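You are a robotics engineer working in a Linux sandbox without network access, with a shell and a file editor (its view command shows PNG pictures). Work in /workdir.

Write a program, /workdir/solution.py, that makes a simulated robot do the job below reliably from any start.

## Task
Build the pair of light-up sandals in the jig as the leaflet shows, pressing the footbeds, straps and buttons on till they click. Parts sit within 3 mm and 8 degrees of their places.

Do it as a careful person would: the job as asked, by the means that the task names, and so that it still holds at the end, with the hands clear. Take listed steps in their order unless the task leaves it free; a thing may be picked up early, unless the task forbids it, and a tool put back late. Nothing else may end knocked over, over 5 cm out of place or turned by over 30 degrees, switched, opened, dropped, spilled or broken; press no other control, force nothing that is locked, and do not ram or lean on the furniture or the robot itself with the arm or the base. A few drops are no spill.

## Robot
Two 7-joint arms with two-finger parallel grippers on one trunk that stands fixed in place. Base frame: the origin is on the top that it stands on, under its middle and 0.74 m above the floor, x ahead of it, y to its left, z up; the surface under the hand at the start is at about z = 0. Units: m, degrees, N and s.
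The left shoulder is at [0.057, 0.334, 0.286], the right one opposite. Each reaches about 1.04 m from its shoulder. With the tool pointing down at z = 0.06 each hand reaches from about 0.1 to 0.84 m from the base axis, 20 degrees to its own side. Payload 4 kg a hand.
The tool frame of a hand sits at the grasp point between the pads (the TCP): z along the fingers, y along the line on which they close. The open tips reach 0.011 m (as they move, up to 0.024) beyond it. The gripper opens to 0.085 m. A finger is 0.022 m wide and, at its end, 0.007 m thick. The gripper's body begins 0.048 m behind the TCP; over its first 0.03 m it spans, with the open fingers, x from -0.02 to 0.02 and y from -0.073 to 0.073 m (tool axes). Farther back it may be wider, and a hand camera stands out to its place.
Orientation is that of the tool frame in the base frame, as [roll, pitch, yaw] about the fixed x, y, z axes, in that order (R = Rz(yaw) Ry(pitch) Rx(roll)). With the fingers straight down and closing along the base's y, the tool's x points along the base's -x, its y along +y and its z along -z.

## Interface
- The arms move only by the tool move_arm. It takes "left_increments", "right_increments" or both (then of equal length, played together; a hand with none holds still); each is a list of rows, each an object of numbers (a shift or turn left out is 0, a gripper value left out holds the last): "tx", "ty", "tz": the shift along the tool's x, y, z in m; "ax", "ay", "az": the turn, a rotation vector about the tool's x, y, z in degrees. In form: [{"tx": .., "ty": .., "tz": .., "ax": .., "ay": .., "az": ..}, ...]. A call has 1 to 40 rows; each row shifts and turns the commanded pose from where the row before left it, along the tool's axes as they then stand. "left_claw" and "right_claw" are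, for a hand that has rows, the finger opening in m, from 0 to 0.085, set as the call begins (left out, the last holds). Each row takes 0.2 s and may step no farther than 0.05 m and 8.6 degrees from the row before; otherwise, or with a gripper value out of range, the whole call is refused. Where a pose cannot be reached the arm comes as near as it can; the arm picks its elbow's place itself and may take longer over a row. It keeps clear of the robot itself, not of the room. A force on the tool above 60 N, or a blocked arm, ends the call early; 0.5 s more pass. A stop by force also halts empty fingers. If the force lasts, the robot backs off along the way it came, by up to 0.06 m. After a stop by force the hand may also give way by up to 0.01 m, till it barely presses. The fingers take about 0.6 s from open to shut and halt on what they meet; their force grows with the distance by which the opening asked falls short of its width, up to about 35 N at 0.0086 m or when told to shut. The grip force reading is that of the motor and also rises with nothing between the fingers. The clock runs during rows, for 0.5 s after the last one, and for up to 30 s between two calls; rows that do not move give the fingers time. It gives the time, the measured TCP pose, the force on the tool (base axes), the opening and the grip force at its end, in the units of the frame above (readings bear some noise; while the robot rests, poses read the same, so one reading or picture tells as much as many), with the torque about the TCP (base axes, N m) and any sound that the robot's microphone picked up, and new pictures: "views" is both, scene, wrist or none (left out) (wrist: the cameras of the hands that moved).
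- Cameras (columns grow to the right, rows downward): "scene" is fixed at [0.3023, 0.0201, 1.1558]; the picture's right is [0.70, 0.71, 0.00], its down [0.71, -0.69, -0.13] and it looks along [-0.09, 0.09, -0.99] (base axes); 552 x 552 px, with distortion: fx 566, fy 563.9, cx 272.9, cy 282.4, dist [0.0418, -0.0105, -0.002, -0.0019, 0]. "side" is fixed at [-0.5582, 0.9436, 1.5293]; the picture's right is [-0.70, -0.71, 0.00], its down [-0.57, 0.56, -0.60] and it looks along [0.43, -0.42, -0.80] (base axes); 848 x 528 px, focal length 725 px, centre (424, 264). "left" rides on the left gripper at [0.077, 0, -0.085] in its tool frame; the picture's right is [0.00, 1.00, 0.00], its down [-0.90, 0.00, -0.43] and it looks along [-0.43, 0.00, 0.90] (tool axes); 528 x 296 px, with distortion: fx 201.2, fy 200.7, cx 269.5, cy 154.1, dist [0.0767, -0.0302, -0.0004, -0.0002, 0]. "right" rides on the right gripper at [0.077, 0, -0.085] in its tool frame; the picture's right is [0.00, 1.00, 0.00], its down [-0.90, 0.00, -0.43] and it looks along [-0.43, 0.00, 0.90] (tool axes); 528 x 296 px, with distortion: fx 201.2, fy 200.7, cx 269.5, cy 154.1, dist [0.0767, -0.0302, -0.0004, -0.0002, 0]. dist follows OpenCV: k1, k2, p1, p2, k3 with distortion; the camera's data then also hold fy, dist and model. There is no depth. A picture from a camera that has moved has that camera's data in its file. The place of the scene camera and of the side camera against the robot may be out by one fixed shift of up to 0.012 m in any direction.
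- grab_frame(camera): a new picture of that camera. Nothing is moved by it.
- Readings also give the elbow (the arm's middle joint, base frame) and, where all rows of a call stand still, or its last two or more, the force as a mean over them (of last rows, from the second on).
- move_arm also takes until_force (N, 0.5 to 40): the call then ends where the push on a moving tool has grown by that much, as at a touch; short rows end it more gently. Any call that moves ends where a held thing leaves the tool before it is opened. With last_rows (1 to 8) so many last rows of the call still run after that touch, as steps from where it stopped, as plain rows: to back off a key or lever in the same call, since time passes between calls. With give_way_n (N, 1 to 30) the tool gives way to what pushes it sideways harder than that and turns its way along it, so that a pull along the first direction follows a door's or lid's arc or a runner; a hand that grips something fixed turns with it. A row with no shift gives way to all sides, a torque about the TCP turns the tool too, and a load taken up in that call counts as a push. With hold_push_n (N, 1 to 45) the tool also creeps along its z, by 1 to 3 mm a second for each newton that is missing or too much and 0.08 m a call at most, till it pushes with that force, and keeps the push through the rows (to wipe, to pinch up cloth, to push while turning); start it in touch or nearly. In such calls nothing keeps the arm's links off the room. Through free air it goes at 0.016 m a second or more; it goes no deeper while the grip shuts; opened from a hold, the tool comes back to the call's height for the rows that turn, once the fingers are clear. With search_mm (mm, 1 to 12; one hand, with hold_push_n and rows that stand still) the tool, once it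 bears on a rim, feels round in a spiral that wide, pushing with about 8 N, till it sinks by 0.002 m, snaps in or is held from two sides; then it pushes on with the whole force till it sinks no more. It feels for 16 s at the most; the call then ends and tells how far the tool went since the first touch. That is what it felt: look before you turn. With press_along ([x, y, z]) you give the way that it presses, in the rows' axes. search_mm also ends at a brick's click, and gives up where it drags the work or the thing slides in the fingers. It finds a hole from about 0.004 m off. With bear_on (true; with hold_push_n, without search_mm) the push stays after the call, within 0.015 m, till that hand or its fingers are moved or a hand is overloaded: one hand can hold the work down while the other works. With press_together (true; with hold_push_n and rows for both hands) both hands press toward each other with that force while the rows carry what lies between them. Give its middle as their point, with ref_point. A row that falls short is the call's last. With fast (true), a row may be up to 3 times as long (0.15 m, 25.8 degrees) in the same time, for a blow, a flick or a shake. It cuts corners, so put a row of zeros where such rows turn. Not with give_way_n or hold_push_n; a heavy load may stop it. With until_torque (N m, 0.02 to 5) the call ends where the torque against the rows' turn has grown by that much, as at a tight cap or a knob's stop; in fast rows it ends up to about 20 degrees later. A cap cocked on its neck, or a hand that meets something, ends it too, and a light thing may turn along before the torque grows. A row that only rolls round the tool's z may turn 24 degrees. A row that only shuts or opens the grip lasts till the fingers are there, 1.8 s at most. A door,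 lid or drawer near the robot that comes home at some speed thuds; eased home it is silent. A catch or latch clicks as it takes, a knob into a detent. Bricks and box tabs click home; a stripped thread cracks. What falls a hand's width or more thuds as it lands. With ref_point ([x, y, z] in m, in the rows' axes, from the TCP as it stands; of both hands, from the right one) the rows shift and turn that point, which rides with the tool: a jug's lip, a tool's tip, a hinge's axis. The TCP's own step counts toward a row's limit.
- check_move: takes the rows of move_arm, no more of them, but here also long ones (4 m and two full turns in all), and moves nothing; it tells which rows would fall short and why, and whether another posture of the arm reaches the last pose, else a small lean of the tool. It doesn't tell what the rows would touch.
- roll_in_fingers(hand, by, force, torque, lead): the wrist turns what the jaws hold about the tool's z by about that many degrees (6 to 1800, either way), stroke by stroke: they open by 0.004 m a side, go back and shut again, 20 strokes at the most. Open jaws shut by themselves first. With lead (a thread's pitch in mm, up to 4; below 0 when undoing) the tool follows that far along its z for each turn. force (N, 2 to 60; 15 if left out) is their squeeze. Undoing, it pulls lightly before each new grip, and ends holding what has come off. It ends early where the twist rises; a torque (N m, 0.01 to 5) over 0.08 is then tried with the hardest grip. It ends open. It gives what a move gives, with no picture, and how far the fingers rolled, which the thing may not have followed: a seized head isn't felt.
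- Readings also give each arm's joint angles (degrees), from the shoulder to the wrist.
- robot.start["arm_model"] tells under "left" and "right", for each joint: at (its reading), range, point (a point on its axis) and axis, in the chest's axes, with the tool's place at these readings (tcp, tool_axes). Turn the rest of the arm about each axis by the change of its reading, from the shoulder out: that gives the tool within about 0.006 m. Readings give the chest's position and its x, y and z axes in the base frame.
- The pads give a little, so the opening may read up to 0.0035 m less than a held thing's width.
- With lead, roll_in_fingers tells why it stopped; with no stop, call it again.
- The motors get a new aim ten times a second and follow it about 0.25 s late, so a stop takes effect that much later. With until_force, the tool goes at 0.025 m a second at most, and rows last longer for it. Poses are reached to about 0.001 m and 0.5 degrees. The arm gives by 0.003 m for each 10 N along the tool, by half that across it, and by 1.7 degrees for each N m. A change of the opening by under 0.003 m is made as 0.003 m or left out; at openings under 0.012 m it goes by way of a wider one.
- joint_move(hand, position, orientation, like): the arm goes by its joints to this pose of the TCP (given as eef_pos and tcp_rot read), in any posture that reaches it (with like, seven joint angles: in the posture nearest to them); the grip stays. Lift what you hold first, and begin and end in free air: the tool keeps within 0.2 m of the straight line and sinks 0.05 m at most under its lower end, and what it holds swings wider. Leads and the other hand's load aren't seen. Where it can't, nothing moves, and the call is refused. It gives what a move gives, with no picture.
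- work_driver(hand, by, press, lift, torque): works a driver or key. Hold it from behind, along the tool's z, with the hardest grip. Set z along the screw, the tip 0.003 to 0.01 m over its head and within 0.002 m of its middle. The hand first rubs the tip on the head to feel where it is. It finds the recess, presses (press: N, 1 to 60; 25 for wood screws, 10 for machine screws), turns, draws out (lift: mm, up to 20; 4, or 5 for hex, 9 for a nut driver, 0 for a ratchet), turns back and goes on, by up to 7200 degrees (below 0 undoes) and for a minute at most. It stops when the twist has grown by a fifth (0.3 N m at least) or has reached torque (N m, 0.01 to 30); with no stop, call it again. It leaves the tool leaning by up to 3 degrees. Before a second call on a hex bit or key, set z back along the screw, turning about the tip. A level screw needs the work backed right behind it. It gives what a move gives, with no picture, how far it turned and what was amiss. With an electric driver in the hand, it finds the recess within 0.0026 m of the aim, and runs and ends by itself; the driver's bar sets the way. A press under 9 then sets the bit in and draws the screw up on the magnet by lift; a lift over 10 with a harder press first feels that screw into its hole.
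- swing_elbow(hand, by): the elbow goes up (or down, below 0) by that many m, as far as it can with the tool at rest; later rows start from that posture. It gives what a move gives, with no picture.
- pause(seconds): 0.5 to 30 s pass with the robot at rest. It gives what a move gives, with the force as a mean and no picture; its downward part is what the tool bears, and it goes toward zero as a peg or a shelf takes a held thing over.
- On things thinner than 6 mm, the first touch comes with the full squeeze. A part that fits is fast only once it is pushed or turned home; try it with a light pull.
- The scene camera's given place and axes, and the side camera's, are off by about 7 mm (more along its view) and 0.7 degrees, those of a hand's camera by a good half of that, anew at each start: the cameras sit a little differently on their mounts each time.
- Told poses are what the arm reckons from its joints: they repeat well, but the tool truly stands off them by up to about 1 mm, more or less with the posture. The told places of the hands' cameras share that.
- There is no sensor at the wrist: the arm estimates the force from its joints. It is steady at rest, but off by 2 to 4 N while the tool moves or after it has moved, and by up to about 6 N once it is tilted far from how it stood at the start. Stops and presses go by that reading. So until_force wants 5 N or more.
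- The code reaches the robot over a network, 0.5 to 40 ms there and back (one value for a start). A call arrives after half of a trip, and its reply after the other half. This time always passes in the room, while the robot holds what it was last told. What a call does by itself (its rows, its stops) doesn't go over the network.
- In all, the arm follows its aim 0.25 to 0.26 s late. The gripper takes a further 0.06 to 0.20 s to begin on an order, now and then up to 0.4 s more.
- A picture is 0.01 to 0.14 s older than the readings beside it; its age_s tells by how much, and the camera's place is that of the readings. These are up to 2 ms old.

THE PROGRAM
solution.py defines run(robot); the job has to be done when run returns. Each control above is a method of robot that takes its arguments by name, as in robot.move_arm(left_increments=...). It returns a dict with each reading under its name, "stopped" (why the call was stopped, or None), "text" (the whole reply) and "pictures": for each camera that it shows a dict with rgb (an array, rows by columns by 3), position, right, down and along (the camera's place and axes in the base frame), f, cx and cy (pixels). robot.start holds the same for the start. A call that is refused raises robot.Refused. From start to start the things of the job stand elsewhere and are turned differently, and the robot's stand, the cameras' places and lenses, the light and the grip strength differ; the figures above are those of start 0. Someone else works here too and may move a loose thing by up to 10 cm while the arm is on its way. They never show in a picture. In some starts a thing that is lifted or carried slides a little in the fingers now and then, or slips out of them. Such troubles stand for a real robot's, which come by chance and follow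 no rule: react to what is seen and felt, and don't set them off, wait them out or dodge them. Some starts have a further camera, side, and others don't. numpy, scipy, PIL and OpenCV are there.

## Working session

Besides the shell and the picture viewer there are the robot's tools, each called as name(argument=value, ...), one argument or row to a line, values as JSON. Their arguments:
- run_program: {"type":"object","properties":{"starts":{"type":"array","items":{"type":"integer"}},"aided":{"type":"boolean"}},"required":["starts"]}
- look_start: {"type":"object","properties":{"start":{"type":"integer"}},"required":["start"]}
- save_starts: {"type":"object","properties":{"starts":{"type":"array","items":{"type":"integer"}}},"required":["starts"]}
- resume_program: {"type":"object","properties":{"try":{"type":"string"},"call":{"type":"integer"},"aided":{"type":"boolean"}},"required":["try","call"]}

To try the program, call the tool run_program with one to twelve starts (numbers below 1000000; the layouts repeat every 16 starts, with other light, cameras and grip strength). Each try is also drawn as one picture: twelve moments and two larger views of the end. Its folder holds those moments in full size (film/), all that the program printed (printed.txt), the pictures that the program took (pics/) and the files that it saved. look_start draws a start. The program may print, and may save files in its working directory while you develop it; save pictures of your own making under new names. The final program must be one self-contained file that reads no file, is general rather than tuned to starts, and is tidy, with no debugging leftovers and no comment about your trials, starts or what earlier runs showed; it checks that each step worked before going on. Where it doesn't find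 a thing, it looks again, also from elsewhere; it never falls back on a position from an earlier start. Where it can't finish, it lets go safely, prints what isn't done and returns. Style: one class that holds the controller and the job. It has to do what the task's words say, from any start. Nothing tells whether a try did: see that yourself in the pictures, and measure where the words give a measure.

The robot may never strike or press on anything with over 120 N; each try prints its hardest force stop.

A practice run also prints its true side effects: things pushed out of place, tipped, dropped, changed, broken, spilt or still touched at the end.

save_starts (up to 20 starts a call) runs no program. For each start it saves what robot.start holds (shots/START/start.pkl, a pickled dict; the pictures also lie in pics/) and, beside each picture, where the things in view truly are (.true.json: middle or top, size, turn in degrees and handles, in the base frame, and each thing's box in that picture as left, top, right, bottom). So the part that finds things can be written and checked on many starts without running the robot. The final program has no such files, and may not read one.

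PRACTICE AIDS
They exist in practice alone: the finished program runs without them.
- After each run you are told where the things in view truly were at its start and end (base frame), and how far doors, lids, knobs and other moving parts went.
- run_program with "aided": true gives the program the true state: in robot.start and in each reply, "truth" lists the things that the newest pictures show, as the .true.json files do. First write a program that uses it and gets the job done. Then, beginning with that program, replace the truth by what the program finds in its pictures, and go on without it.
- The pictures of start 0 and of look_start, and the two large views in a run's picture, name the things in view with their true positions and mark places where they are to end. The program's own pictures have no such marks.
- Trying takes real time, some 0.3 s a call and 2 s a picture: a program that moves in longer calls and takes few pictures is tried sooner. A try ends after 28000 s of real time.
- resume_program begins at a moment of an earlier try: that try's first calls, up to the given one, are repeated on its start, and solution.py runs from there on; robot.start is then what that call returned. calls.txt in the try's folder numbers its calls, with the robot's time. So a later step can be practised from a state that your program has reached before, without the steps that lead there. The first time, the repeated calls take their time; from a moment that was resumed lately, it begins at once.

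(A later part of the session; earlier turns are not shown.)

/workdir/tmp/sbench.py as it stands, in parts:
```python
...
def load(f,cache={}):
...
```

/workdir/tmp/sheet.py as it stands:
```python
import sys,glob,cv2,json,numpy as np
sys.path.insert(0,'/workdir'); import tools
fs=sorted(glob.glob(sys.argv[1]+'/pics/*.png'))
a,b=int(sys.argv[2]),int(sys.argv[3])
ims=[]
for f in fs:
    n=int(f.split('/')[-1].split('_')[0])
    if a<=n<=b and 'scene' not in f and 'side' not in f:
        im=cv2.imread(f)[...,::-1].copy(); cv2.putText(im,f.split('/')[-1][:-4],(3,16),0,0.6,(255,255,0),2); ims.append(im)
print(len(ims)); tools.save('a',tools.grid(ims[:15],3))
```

View /workdir/tmp/a.png

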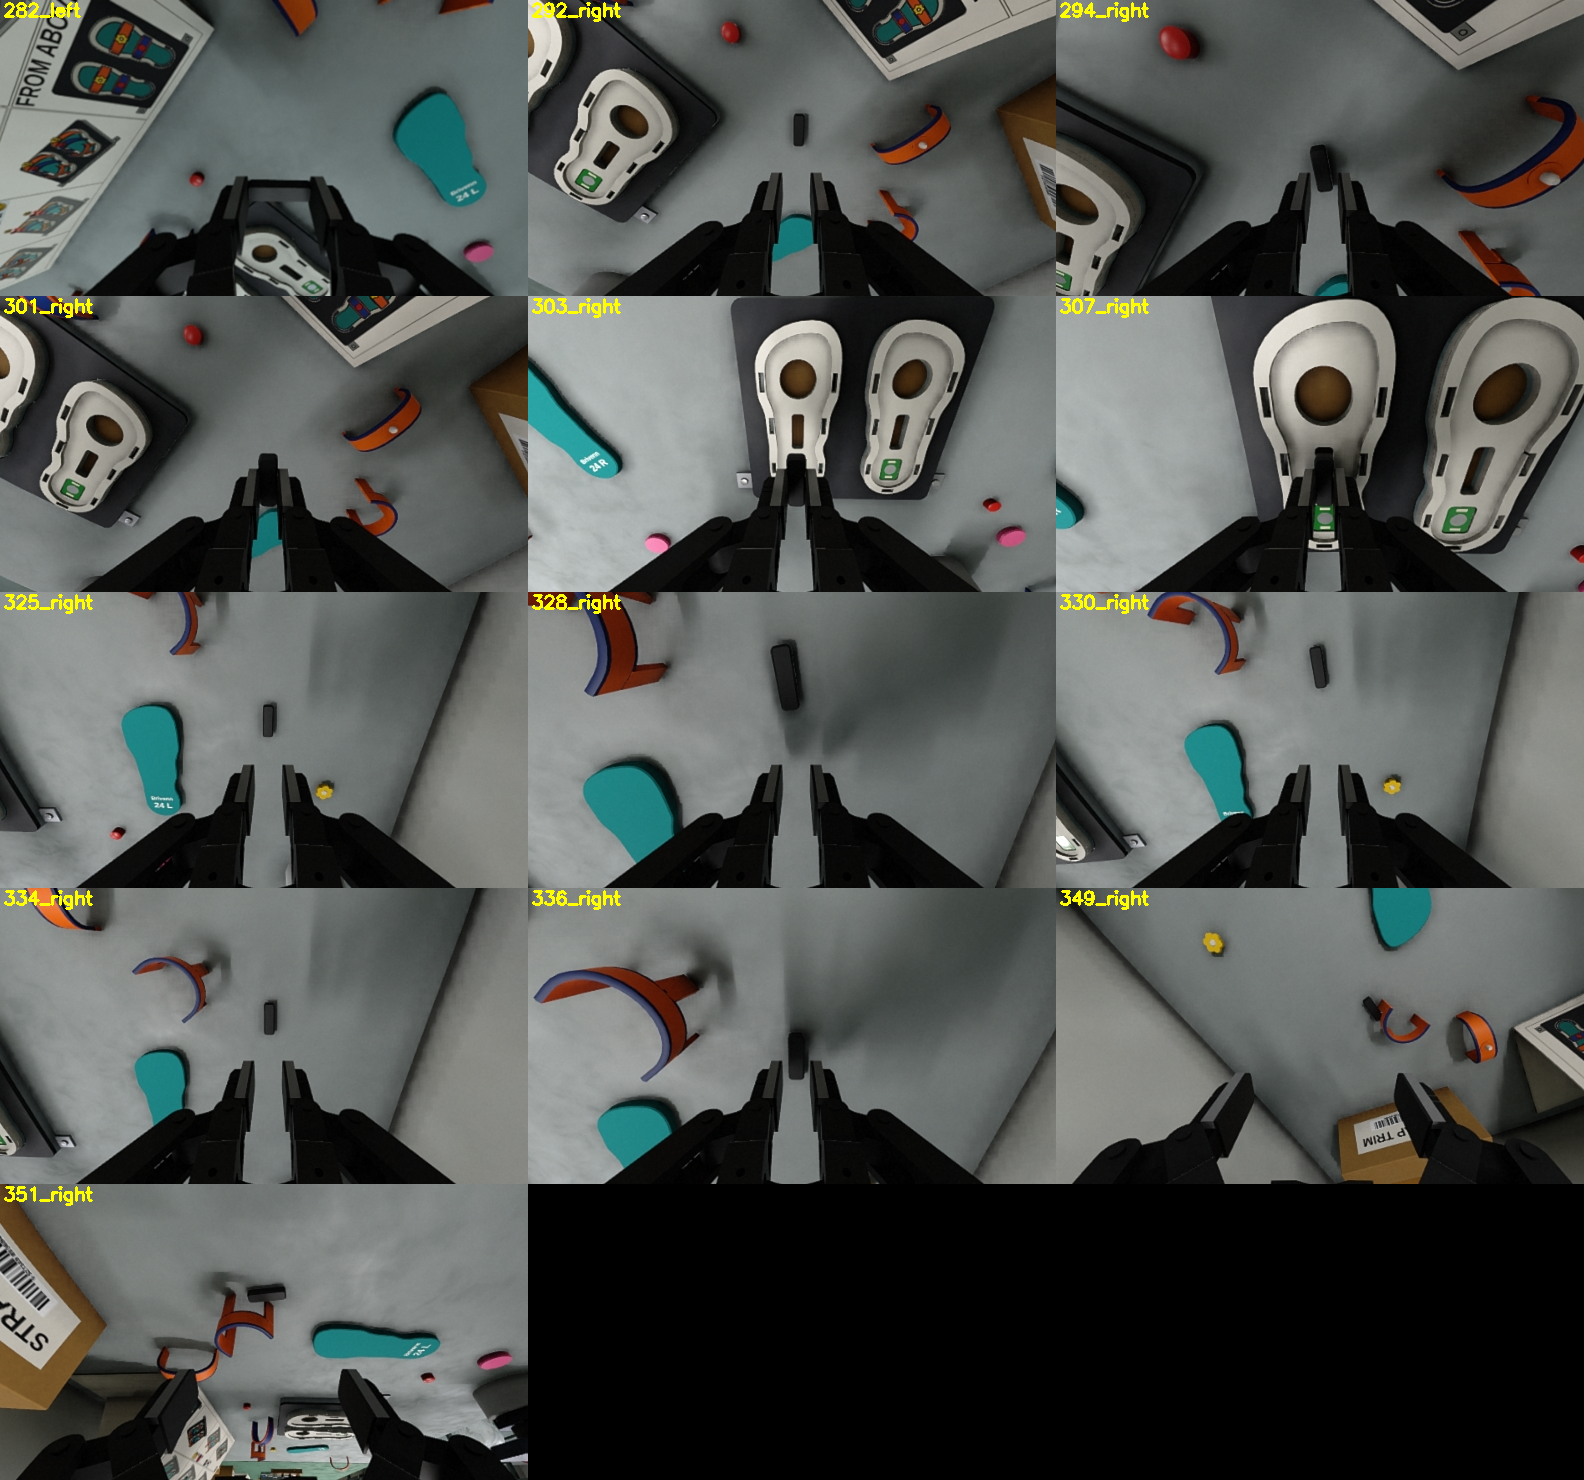

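```bash
cd /workdir; ./py tmp/sheet.py runs/042_start240 353 402; for f in runs/042_start240/pics/{354,357,360,365,378,381,384,387,401}_*.json; do echo $f $(python3 -c "
import json;d=json.load(open('$f'));p=d['position'];a=d['along'];print(p,[round(p[i]-a[i]*p[2]/a[2],3) for i in range(2)])"); done
```

```text
16
runs/042_start240/pics/354_right.json [0.4461, -0.2226, 0.2002] [0.364, -0.175]
runs/042_start240/pics/357_right.json [0.5119, -0.1352, 0.1619] [0.343, -0.233]
runs/042_start240/pics/360_right.json [0.2933, -0.135, 0.1609] [0.464, -0.233]
runs/042_start240/pics/365_left.json [0.4212, -0.1945, 0.2377] [0.373, -0.2]
runs/042_start240/pics/378_left.json [0.2747, -0.1979, 0.1607] [0.472, -0.198]
runs/042_start240/pics/381_left.json [0.3752, -0.2418, 0.2005] [0.423, -0.159]
runs/042_start240/pics/384_right.json [0.4624, -0.3066, 0.1607] [0.366, -0.136]
runs/042_start240/pics/387_right.json [0.4637, -0.0895, 0.1618] [0.366, -0.259]
runs/042_start240/pics/401_right.json [0.4026, -0.275, 0.2791] [0.336, -0.39]
```

View /workdir/tmp/a.png

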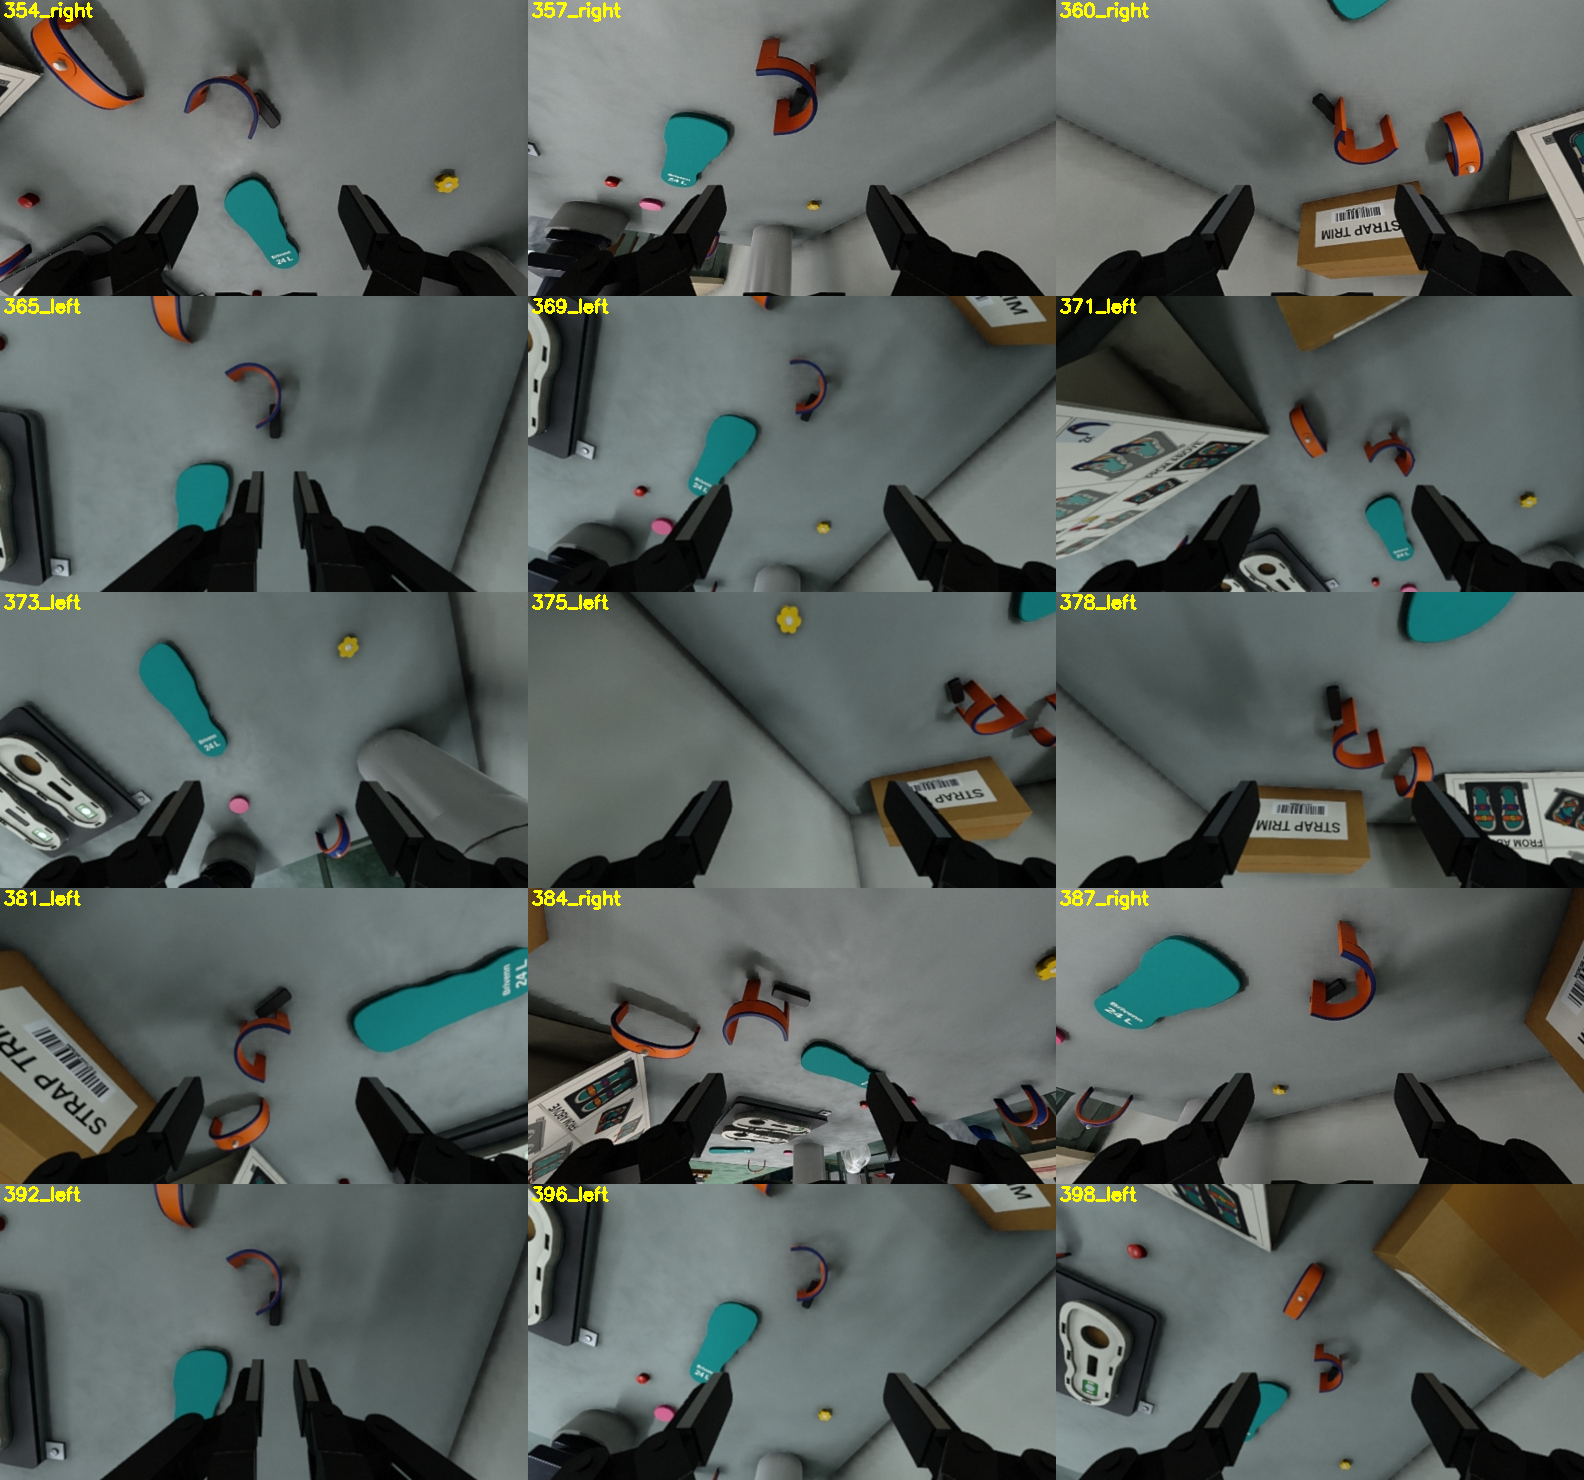

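```bash
cd /workdir; ./py tmp/sheet.py runs/042_start240 401 462; cat wrap_resume.py; cat dev.py; cat harness.py
```

```text
19
import sys,os,re; sys.path.insert(0,'/workdir')
from main import *
import dev
W={125:('29_125',1377),131:('29_131',342),127:('29_127',750),128:('29_128',1044)}
class C(dev.traced(Cobbler)):
    patience=16
    def install(s,side,kind):
        s.reading=s.robot.pause(seconds=0.5); s.aim={h:s.tool(h) for h in SIDES}
        super().install(side,kind); print('fitted',side,kind['name'],s.robot.n); raise dev.End()
def run(robot):
    dev.go(dev.resumed(C,robot,*W[int(re.search(r'start(\d+)',os.getcwd())[1])]))
"""Recording wrapper and replay robot (development only)."""
import pickle, sys, traceback, numpy as np
np.set_printoptions(precision=2,suppress=True,linewidth=220)
class Recorder:
    def __init__(s,robot,start=None):
        s._r=robot; s.start=start or robot.start; s.Refused=robot.Refused; s._f=open('log.pkl','wb'); pickle.dump(('start',{},start or robot.start),s._f); s.n=0
    def __getattr__(s,name):
        def call(**kw):
            s.n+=1
            try: out=getattr(s._r,name)(**kw)
            except s.Refused as e:
                pickle.dump((name,kw,str(e)),s._f); s._f.flush(); s.refusals=s.__dict__.get('refusals',0)+1; raise
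            pickle.dump((name,kw,out),s._f); s._f.flush(); return out
        return call
def records(path):
    out=[]
    with open(path,'rb') as f:
        while True:
            try: out.append(pickle.load(f))
            except (EOFError,pickle.UnpicklingError): return out
            if isinstance(out[-1],tuple) and out[-1][0]=='offset': out+=[('skip',{},'')]*(out.pop()[2])
class End(BaseException): pass
class Replay:
    class Refused(Exception): pass
        s.log=records(path); s.start=s.log[0][2]; s.n=0
    def __getattr__(s,name):
        def call(**kw):
            s.n+=1
            if s.n>=len(s.log) or s.log[s.n][0]!=name: raise End(f'call {s.n}: {name}')
            out=s.log[s.n][2]
            if isinstance(out,str): raise s.Refused(out)
            return out
        return call
import types, cv2
def views(path,mounts=None):
    """Cobbler and {call number: view} of a recorded run."""
    import main
    L=records(path); c=main.Cobbler(types.SimpleNamespace(start=L[0][2],Refused=KeyError)); V={}
    if mounts: c.mount.update(mounts)
    for i,(n,kw,out) in enumerate(L):
        if isinstance(out,str): continue
        if 'left_eef_pos' in out: c.reading=out
        if n=='grab_frame': V[i]=c.as_view(kw['camera'],out['pictures'][kw['camera']])
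    return c,V,L
def overlay(c,v,things,centre=None,half=(264,148),scale=2,others=(),cam=None,colors=[(0,255,0),(255,0,255),(255,255,0),(0,255,255)]):
    from main import inv,carry
    cam=v['camera'] if cam is None else cam
    ctr=np.array([264,148.]) if centre is None else c.pixels(v,carry(inv(cam),np.array(centre,float))); half=np.broadcast_to(half,2)
    M=np.array([[scale,0,(half[0]-ctr[0])*scale],[0,scale,(half[1]-ctr[1])*scale]])
    im=cv2.warpAffine(v['rgb'],M,(int(2*half[0]*scale),int(2*half[1]*scale)),flags=cv2.INTER_CUBIC).clip(0,255).astype(np.uint8)
    for k,(m,P) in enumerate(things):
        p=c.outline(v,m,inv(cam)@P,[(a,inv(cam)@b) for a,b in others if a is not m])[0]; at=c.pixels(v,carry(inv(cam)@P,p))
        for a in at@M[:,:2].T+M[:,2]: cv2.circle(im,tuple(np.round(a*16).astype(int).tolist()),12,colors[k%len(colors)],-1,cv2.LINE_AA,4)
    return im

def traced(base):
    """Subclass that writes what it does into out.txt and its fits into fits.pkl."""
    import main, time
    from main import twist, inv, heading, length
    class T(base):
        patience=10
        def __init__(s,robot):
            s.out=open('out.txt','w'); s.fits=open('fits.pkl','wb'); s.t0=time.time(); s.depth=0; s.ctx=[]
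            base.__init__(s,robot)
        def w(s,*a):
            print(f"{s.robot.n:4d} {s.reading['time']:6.1f} r{time.time()-s.t0:4.0f}",'  '*len(s.ctx),*a,file=s.out,flush=True)
        def note(s,*a):
            s.w('NOTE',*a)
            base.note(s,f'#{s.robot.n}',*[str(x)[:130] for x in a]); s.notes=getattr(s,'notes',0)+1
            if s.notes>s.patience: raise End()
        def fit(s,view,model,pose,spread,*a,**k):
            P,q=base.fit(s,view,model,pose,spread,*a,**k)
            who=sys._getframe(1).f_code.co_name
            if not who.startswith('recognise'):
                d=twist(inv(pose)@P); s.w('fit',who,'q%.2f'%q,'d',d[:3]*1e3,np.degrees(d[3:]),'at',P[:3,3]*1e3,'%.1f'%heading(P))
                pickle.dump(dict(n=s.robot.n,who=who,view={k_:v for k_,v in view.items() if k_!='rgb'},model=model,before=pose,pose=P,q=q,others=k.get('others',())),s.fits); s.fits.flush()
            return P,q
        def play(s,hand,poses,claw=None,**how):
            try: return base.play(s,hand,poses,claw,**how)
            finally:
                r=s.reading; who=[f.name for f in traceback.extract_stack()[-4:-1] if f.name not in('move','play')][-1]
                extra={k:v for k,v in r.items() if not k.startswith(('left','right','chest')) and k not in('text','time','pictures','truth') and v}
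                s.w(who,hand[0],'z%.1f'%(s.tool(hand)[2,3]*1e3),'err',(s.tool(hand)-s.aim[hand])[:3,3]*1e3,'F',r[hand+'_contact_force'],'w%.1f'%(r[hand+'_gripper_width']*1e3),'g',r[hand+'_finger_force'],extra or '')
        def look(s,camera):
            v=base.look(s,camera); v['n']=s.robot.n; return v
        def locate(s,kind,views,place,guesses):
            st=state_of(s); score,P=base.locate(s,kind,views,place,guesses)
            pickle.dump(dict(st=st,kind=kind['name'],views=[v['n'] for v in views],place=place,guesses=guesses,score=score,pose=P),open(f'study_{s.robot.n}.pkl','wb'))
            s.w('STUDY',[v['n'] for v in views],(place*1e3).round(),'%.2f'%score,*([] if P is None else [(main.middle(kind,P)*1e3).round(),'up',P[2,:3].round(2),'yaw %.0f'%heading(P)]))
            return score,P
        def approach(s,side,part):
            st=state_of(s,part)
            try: return base.approach(s,side,part)
            except RuntimeError:
                pickle.dump(dict(st=st,side=side),open(f'approach_{s.robot.n}.pkl','wb')); raise
    def wrapm(name,show):
        def f(s,*a,**k):
            s.w('>',name,show(s,*a)); s.ctx.append(name)
            try: return getattr(super(T,s),name)(*a,**k)
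            finally: s.ctx.pop()
        setattr(T,name,f)
    def snap(s,side,kind):
        pickle.dump(state_of(s),open(f'state_{s.robot.n}.pkl','wb'))
        return f"==== {side} {kind['name']}"
    wrapm('install',snap)
    wrapm('pick',lambda s,side,p:f"{p['pose'][:2,3]*1e3} {heading(p['pose']):.0f} worth {p['worth']:.2f}")
    wrapm('place',lambda s,*a:'')
    wrapm('set_aside',lambda s,*a:'')
    wrapm('press_from_above',lambda s,*a:'')
    wrapm('search',lambda s,*a:'')
    wrapm('enter',lambda s,h,k,home:f"home z {home[2,3]*1e3:.1f}")
    wrapm('travel',lambda s,h,t,q:f"{h} {t[:3,3]*1e3} yaw {heading(t):.0f} lean {np.degrees(np.arccos(-t[2,2].clip(-1,1))):.0f}")
    return T

STATE='reading aim resting mount jig leaflet unseen active straddle arms random last_place interest'.split()
def state_of(s,part=None):
    import copy
    pack=lambda p:dict(p,kind=p['kind']['name'],**({'this':True} if p is part else {}))
    st={k:getattr(s,k) for k in STATE+['fallen','doubted','shunned']}; st.update(loose=[pack(p) for p in s.loose],sandals={a:{n:pack(p) for n,p in d.items()} for a,d in s.sandals.items()})
    st['reading']={k:v for k,v in st['reading'].items() if k!='pictures'}
    return copy.deepcopy(st)
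def resumed(cls,robot,run,n):
    """cls in the state that it had at call n of that run."""
    import glob
    d=rundir(run); r=Recorder(robot,pickle.load(open(d+'/log.pkl','rb'))[2]); r.n=n
    pickle.dump(('offset',{},n),r._f)
    c=cls(r); st=pickle.load(open(f'{d}/state_{n}.pkl','rb')); un=lambda p:dict(p,kind=c.kinds[p['kind']])
    c.__dict__.update(st); c.loose=[un(p) for p in c.loose]; c.sandals={a:{k:un(p) for k,p in x.items()} for a,x in c.sandals.items()}
    c.prepare=lambda:True
    return c

def go(c):
    import time
    t=time.time()
    try: c.build()
    except End: print('gave up')
    print('refusals',c.robot.__dict__.get('refusals',0),'real %.0f'%(time.time()-t))

def rundir(key):
    import glob
    a,_,b=key.partition('_')
    return glob.glob(f'/workdir/runs/{int(a):03d}_start{b or "*"}')[0]

def offline(run,n,cls=None):
    """A Cobbler in the state of call n of that run, without a robot."""
    import main
    d=rundir(run); start=pickle.load(open(d+'/log.pkl','rb'))[2]
    c=(cls or main.Cobbler)(types.SimpleNamespace(start=start,Refused=KeyError)); st=n if isinstance(n,dict) else pickle.load(open(f'{d}/state_{n}.pkl','rb')); un=lambda p:dict(p,kind=c.kinds[p['kind']])
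    arms=c.arms; c.__dict__.update(st); c.arms=arms; c.loose=[un(p) for p in c.loose]; c.sandals={a:{k:un(p) for k,p in x.items()} for a,x in c.sandals.items()}
    return c

def replay(run,n,cls=None):
    """A Cobbler in the state of call n of that run, with a robot that repeats the run's replies from there."""
    c=offline(run,n,cls); r=Replay(rundir(run)+'/log.pkl'); r.n=n; c.robot=r; c.troubles=(RuntimeError,r.Refused)
    return c
"""Development only: lets go of parts in mid-carry, to try the recoveries."""
import os,re,numpy as np,dev
from main import *
class Fail(BaseException): pass
def dropper(base,chance=0.7,only=None,seed=None,far=0.0,limit=1e9):
    class D(base):
        patience=10**6
        def __init__(s,robot):
            base.__init__(s,robot); s.plan=None; s.rng=np.random.default_rng(seed or int(re.search(r'(\d+)_start(\d+)',os.getcwd()).expand(r'\1\2'))); s.log=[]; s.stats=[]
        def note(s,*a):
            s.w('NOTE',*a); s.log.append(f"#{s.robot.n} "+str(a[0]).split(': ')[-1][:28])
            if s.ctx and len(s.log)>11: raise Fail()
        def look(s,camera):
            if s.reading['time']>limit: print('TIME',s.robot.n,'; '.join(s.log)); raise dev.End()
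            return base.look(s,camera)
        def drag(s,part,dots):
            s.w('DRAG',(middle(part['kind'],part['pose'])*1e3).round()); s.log.append('drag')
            return base.drag(s,part,dots)
        def tip_out(s,side):
            s.w('TIP',side); s.log.append(f'#{s.robot.n} TIP'); base.tip_out(s,side); s.w('TIPPED',len(s.sandals[side]))
        def drop(s,phase):
            if not s.held or s.plan!=phase: return
            s.plan=None; held,s.held=s.held,None; hand=held['hand']; s.w('DROP',phase); s.dropped=s.robot.n,phase
            d=turn(Z,s.rng.uniform(0,360))@X*s.rng.uniform(0,0.07)*(phase not in('low','far')); goal=frame(d)@s.aim[hand]
            if phase!='low': goal=goal@frame(rot=turn(Y,s.rng.uniform(-20,20)))@frame(rot=turn(X,s.rng.uniform(-10,10)))
            if not np.isfinite(s.rank(hand,[[s.aim[hand],goal]],OPEN)[0][0]): goal=s.aim[hand]
            start=s.aim[hand]; way=twist(inv(start)@goal); n=max(int(length(way[3:])/0.12)+1,4)
            s.play(hand,[start@nudge(way*(k+1)/n) for k in range(n)]+[goal],claw=max(held['width'],s.opening(hand))+0.004)
            s.move(hand,claw=held['width']-SQUEEZE,rest=3); s.held=held; s.feel_load()
        def travel(s,hand,tool,posture):
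            s.drop('lift')
            if s.held and s.plan=='far':
                spots=[carry(s.jig,np.array([s.rng.uniform(-0.58,0.58),s.rng.uniform(0.24,0.38),0])) for _ in range(400)]
                spots=[p for p in spots if s.room_gap(p+0.02*Z)>0.025][:30]; s.plan='busy'
                got=s.reach([hand],[[frame(p+0.17*Z,down(y))] for p in spots for y in (0,90,180,270)],s.rng.uniform(0,3,4*len(spots)))
                s.plan='far' if got else 'way'; s.drop('far')
            if s.held and s.plan=='way':
                way=s.route(hand,posture,True)
                if way:
                    q=s.joints(hand); q=q+(way[0]-q)*s.rng.uniform(0.2,0.9); pose=s.chain(s.arms[hand],q[None])[2][0]
                    base.travel(s,hand,pose,q); s.drop('way')
            return base.travel(s,hand,tool,posture)
        def align(s,side,hand,kind):
            s.drop('over')
            if s.plan=='low':
                s.move(hand,raised(s.aim[hand],-s.rng.uniform(0,LIFT-s.seat(side,kind)[2,3]-0.03))); s.drop('low')
            return base.align(s,side,hand,kind)
        def install(s,side,kind):
            s.log=[]; s.dropped=None; t=s.reading['time']; n=s.robot.n; ok=True
            s.plan=s.rng.choice(['lift','way','over','low'],p=[0.3,0.35,0.2,0.15]) if s.rng.uniform()<chance and (not only or re.search(only,kind['name'])) else None
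            if s.plan and s.rng.uniform()<far: s.plan='far'
            try: base.install(s,side,kind)
            except (Fail,RuntimeError):
                ok=False; s.sandals[side][kind['name']]=dict(kind=kind,pose=s.seat(side,kind)); s.fallen=False; s.hindrance=None
            dt=s.reading['time']-t; s.stats.append((bool(s.dropped),ok,dt)); s.w('RESULT',ok,side,kind['name'],s.dropped,'%.0f s'%dt,s.log)
            if not ok or len(s.log)>1+bool(s.dropped): print('ok' if ok else 'FAIL',n,side[0],kind['name'].split()[-1 if kind['period']==360 and 'heel' not in kind['name'] else 0],s.dropped and s.dropped[1],'%.0fs'%dt,'; '.join(s.log[bool(s.dropped):][:3]),len(s.log))
            if not ok: raise dev.End()
        def build(s):
            try: base.build(s)
            finally: print('drops',sum(x[0] for x in s.stats),'failed',sum(not x[1] for x in s.stats),'of',len(s.stats))
    return D

def corner(base,mode,limit=1500):
    """mode 'leaflet': inlays fall on the leaflet's foot; mode 'button': buttons fall on the sandals."""
    class C(base):
        patience=10**6
        def __init__(s,robot):
            base.__init__(s,robot); s.plan=None; s.rng=np.random.default_rng(int(re.search(r'(\d+)_start(\d+)',os.getcwd()).expand(r'\1\2'))); s.log=[]
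        def todo(s):
            skip=('light','arch','ball') if mode=='button' else ('footbed','strap','button')
            return [(a,n) for a,n in base.todo(s) if not any(k in n for k in skip)]
        def note(s,*a):
            s.w('NOTE',*a); s.log.append(f"#{s.robot.n} "+str(a[0]).split(': ')[-1][:22])
            if s.ctx and len(s.log)>12: raise Fail()
        def approach(s,side,part):
            if len(s.log)>=2: s.daring=max(s.daring,0.01)
            return base.approach(s,side,part)
        def tip_out(s,side):
            s.w('TIP',side); s.log.append(f'#{s.robot.n} TIP'); base.tip_out(s,side); s.w('TIPPED',len(s.sandals[side])); s.log.append(f'#{s.robot.n} n{len(s.sandals[side])}')
        def look(s,camera):
            if s.reading['time']>limit: raise dev.End()
            return base.look(s,camera)
        def drag(s,part,dots):
            s.w('DRAG',(middle(part['kind'],part['pose'])*1e3).round()); s.log.append('drag')
            return base.drag(s,part,dots)
        def release(s,hand):
            held,s.held=s.held,None; s.w('DROP',mode); s.dropped=s.robot.n; s.plan=None
            s.move(hand,claw=max(held['width'],s.opening(hand))+0.004,rest=3)
            s.move(hand,claw=held['width']-SQUEEZE,rest=3); s.held=held; s.feel_load()
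        def align(s,side,hand,kind):
            if s.plan and mode=='button':
                if s.rng.uniform()<0.75:
                    p=carry(s.seat(side,s.kinds['left outsole']),np.array([s.rng.uniform(-0.015,0.015),0.018,0.072]))
                else:
                    p=s.seat(side,kind)[:3,3]+[*s.rng.normal(0,0.003,2),s.rng.uniform(0.012,0.04)]
                s.move(hand,frame(p-(s.aim[hand]@s.held['grip'])[:3,3])@s.aim[hand],rest=2); s.release(hand)
            elif s.plan:
                spots=[carry(s.leaflet,np.array([s.rng.uniform(-0.2,0.2),s.rng.uniform(-0.012,0.012),0.13])) for _ in range(10)]
                s.plan=None
                if s.reach([hand],[[frame(p,down(y)),frame(p-0.06*Z,down(y))] for p in spots for y in (0,90,180,270)],s.rng.uniform(0,3,40)):
                    s.move(hand,raised(s.aim[hand],-0.06),rest=2); s.release(hand)
                raise RuntimeError('no drop')
            return base.align(s,side,hand,kind)
        def install(s,side,kind):
            s.log=[]; s.dropped=None; t=s.reading['time']; n=s.robot.n; ok=True
            s.plan=('button' in kind['name']) if mode=='button' else 'outsole' not in kind['name']
            try: base.install(s,side,kind)
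            except (Fail,RuntimeError):
                ok=False; s.sandals[side][kind['name']]=dict(kind=kind,pose=s.seat(side,kind)); s.fallen=False; s.hindrance=None
            except dev.End:
                print('TIME',n,side[0],kind['name'],'; '.join(s.log)); raise
            if s.dropped or not ok: print('ok' if ok else 'FAIL',n,side[0],kind['name'].split()[0],'%.0fs'%(s.reading['time']-t),'; '.join(s.log[1:])[:200])
    return C
```

View /workdir/tmp/a.png

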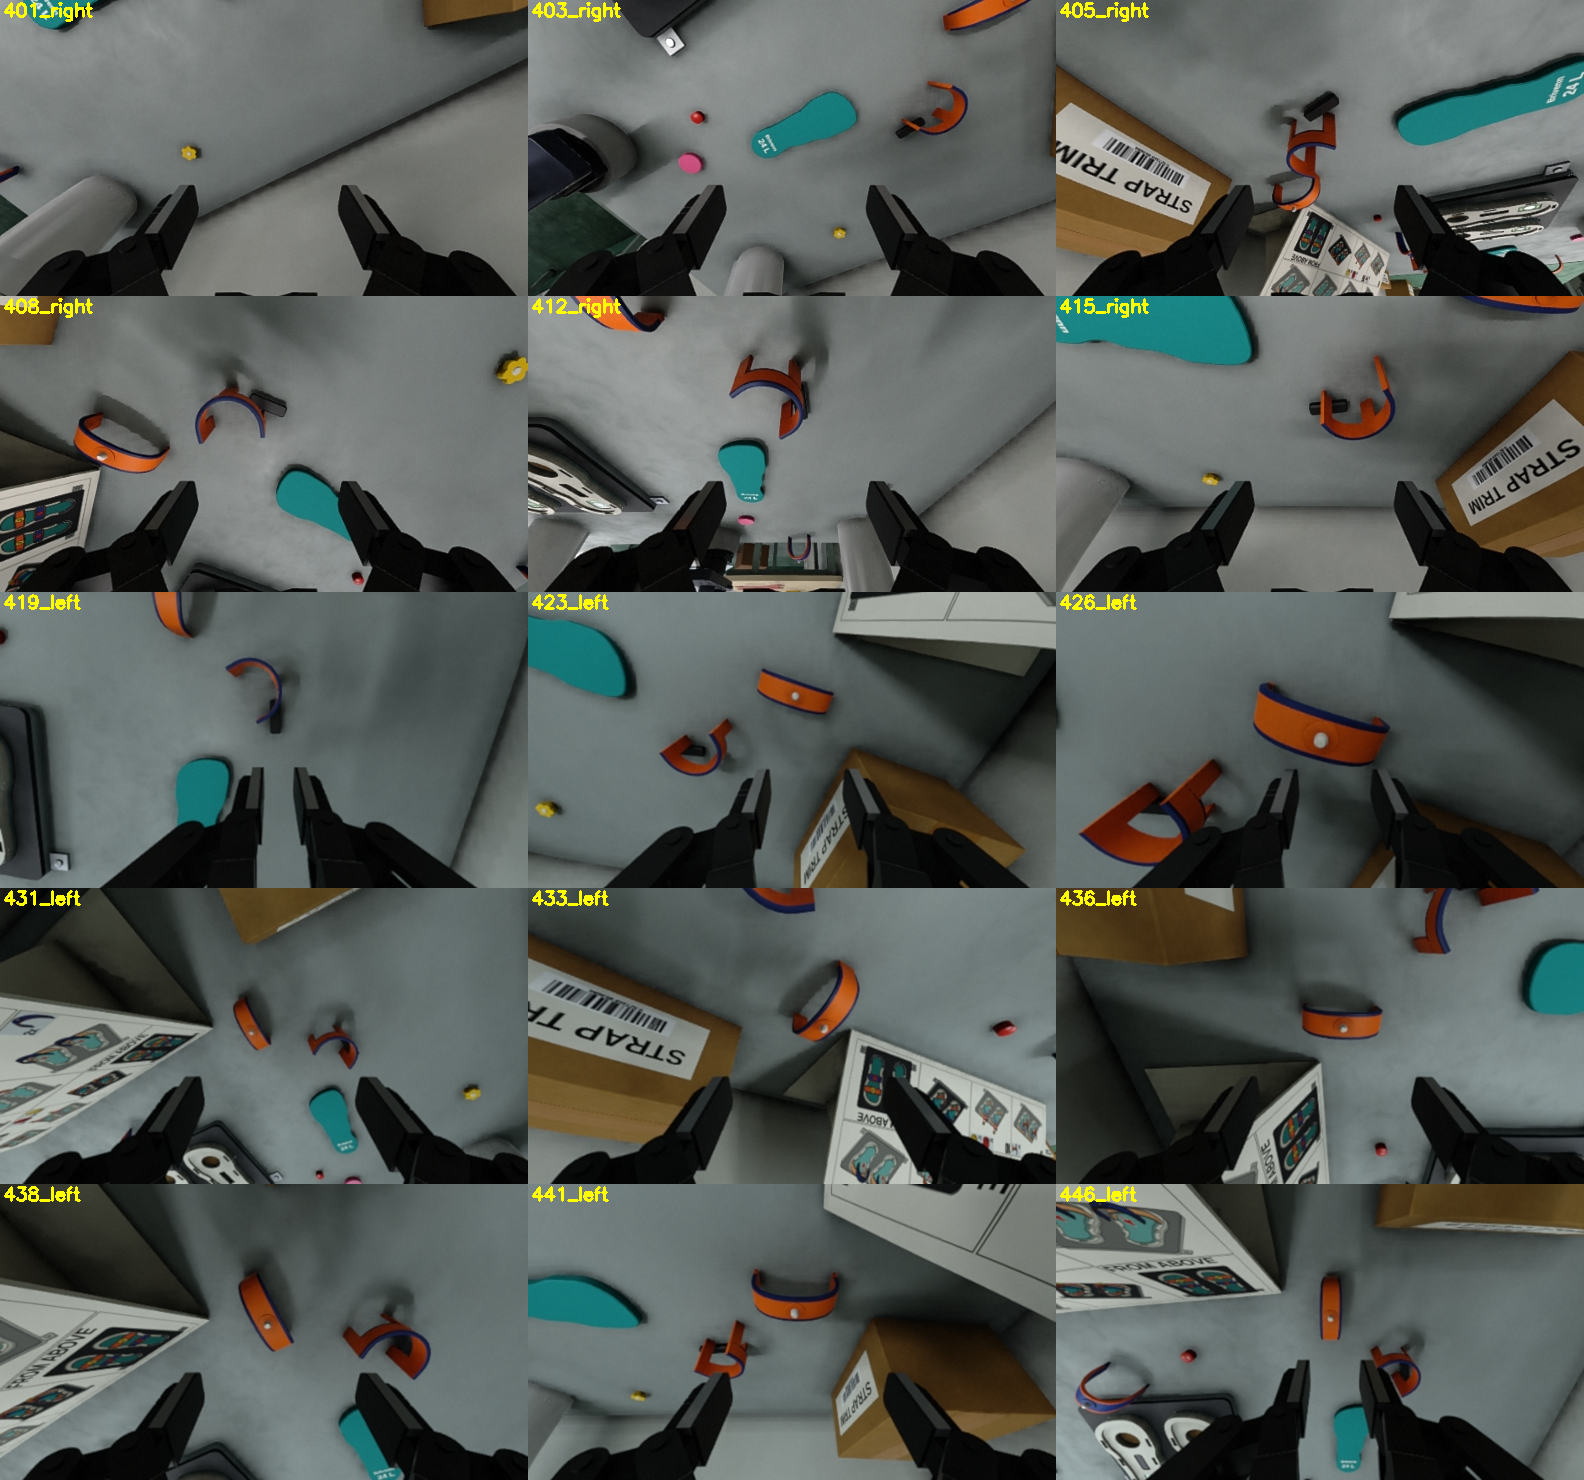

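```bash
cd /workdir; grep -n "def fit" -A22 src/4_vision.py; cat ed.py; grep -n "def reach" -A32 src/3_motion.py
```

```text
193:    def fit(self, view, model, pose, spread, radii=(5, 3, 2), pivot=None, others=()):
194-        """Pose at which the model meets the picture, and how well it does.
195-
196-        spread is how far it may shift (mm) and turn (degrees), along and about the axes of the pivot."""
197-        pivot = frame(pose[:3, 3]) if pivot is None else pivot
198-        rest, others = inv(pivot) @ pose, [*others, *(hider for hider in view["hiders"] if hider[0] is not model)]
199-        sigma = np.r_[np.array(spread[:3]) / 1000, np.radians(spread[3:])] + 1e-7
200-        delta, quality = self.adjust(lambda d: [(view, view["camera"], model, pivot @ nudge(d) @ rest, others)],
201-                                     sigma, radii)
202-        return pivot @ nudge(delta) @ rest, quality
203-
"""rep(file, old, new): exact single replacement"""
def rep(f,a,b):
    p='/workdir/src/'+f; s=open(p).read(); assert s.count(a)==1,(f,s.count(a),a[:60]); open(p,'w').write(s.replace(a,b))
def between(f,a,b,new):
    p='/workdir/src/'+f; s=open(p).read(); i=s.index(a); j=s.index(b,i) if b else len(s); open(p,'w').write(s[:i]+new+s[j:])
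227:    def reach(self, hands, paths, extra=0.0, floor=-0.05, openings=None):
228-        """Travel to the start of the cheapest path that one of the hands can follow; gives hand and path or None."""
229-        options = []
230-        for hand, more in zip(hands, np.broadcast_to(extra, (len(hands), len(paths)))):
231-            costs, starts = self.rank(hand, paths, self.opening(hand) if openings is None else openings, floor)
232-            costs = costs + more + 0.4 * (hand != self.active)
233-            options += [(costs[i], hand, i, starts[i]) for i in np.flatnonzero(np.isfinite(costs))]
234-        for _, hand, index, posture in sorted(options, key=lambda option: option[0])[:12]:
235-            if openings is not None and self.clearance(hand, posture[None], self.opening(hand), floor)[0] < 0.01:
236-                self.move(hand, claw=min(openings[index], self.opening(hand)), rest=3)
237-            if self.travel(hand, paths[index][0], posture):
238-                return hand, index
239-        return None
240-
241-    def park(self, hand):
242-        """Hold the hand high in front of its own column, out of the other arm's way."""
243-        base = self.arms[hand]["shoulder"] * [1, 1, 0]
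244-        spots = [[frame(base + turn(Z, bearing) @ [ahead, 0, height], down(bearing + 180, lean))]
245-                 for ahead, height, lean in ((0.385, 0.66, 50), (0.27, 0.45, 0)) for bearing in (0, -20, 20)]
246-        self.reach([hand], spots, extra=2 * np.arange(len(spots)))
247-        self.resting[hand] = self.balls(hand, self.joints(hand)[None], OPEN)
248-        self.active = None
249-
250-    def play(self, hand, poses, claw=None, **how):
251-        """Take the commanded pose through these poses, one row each; gives the reason if the call was stopped."""
252-        rows = []
253-        for last, pose in zip([self.aim[hand], *poses], poses):
254-            step = twist(inv(last) @ pose)
255-            rows.append(dict(zip(("tx", "ty", "tz", "ax", "ay", "az"), [*step[:3], *np.degrees(step[3:])])))
256-        how[hand + "_increments"] = [{key: float(value) for key, value in row.items()} for row in rows]
257-        if claw is not None:
258-            how[hand + "_claw"] = float(np.clip(claw, 0, OPEN))
259-        self.reading = self.robot.move_arm(**how)
```

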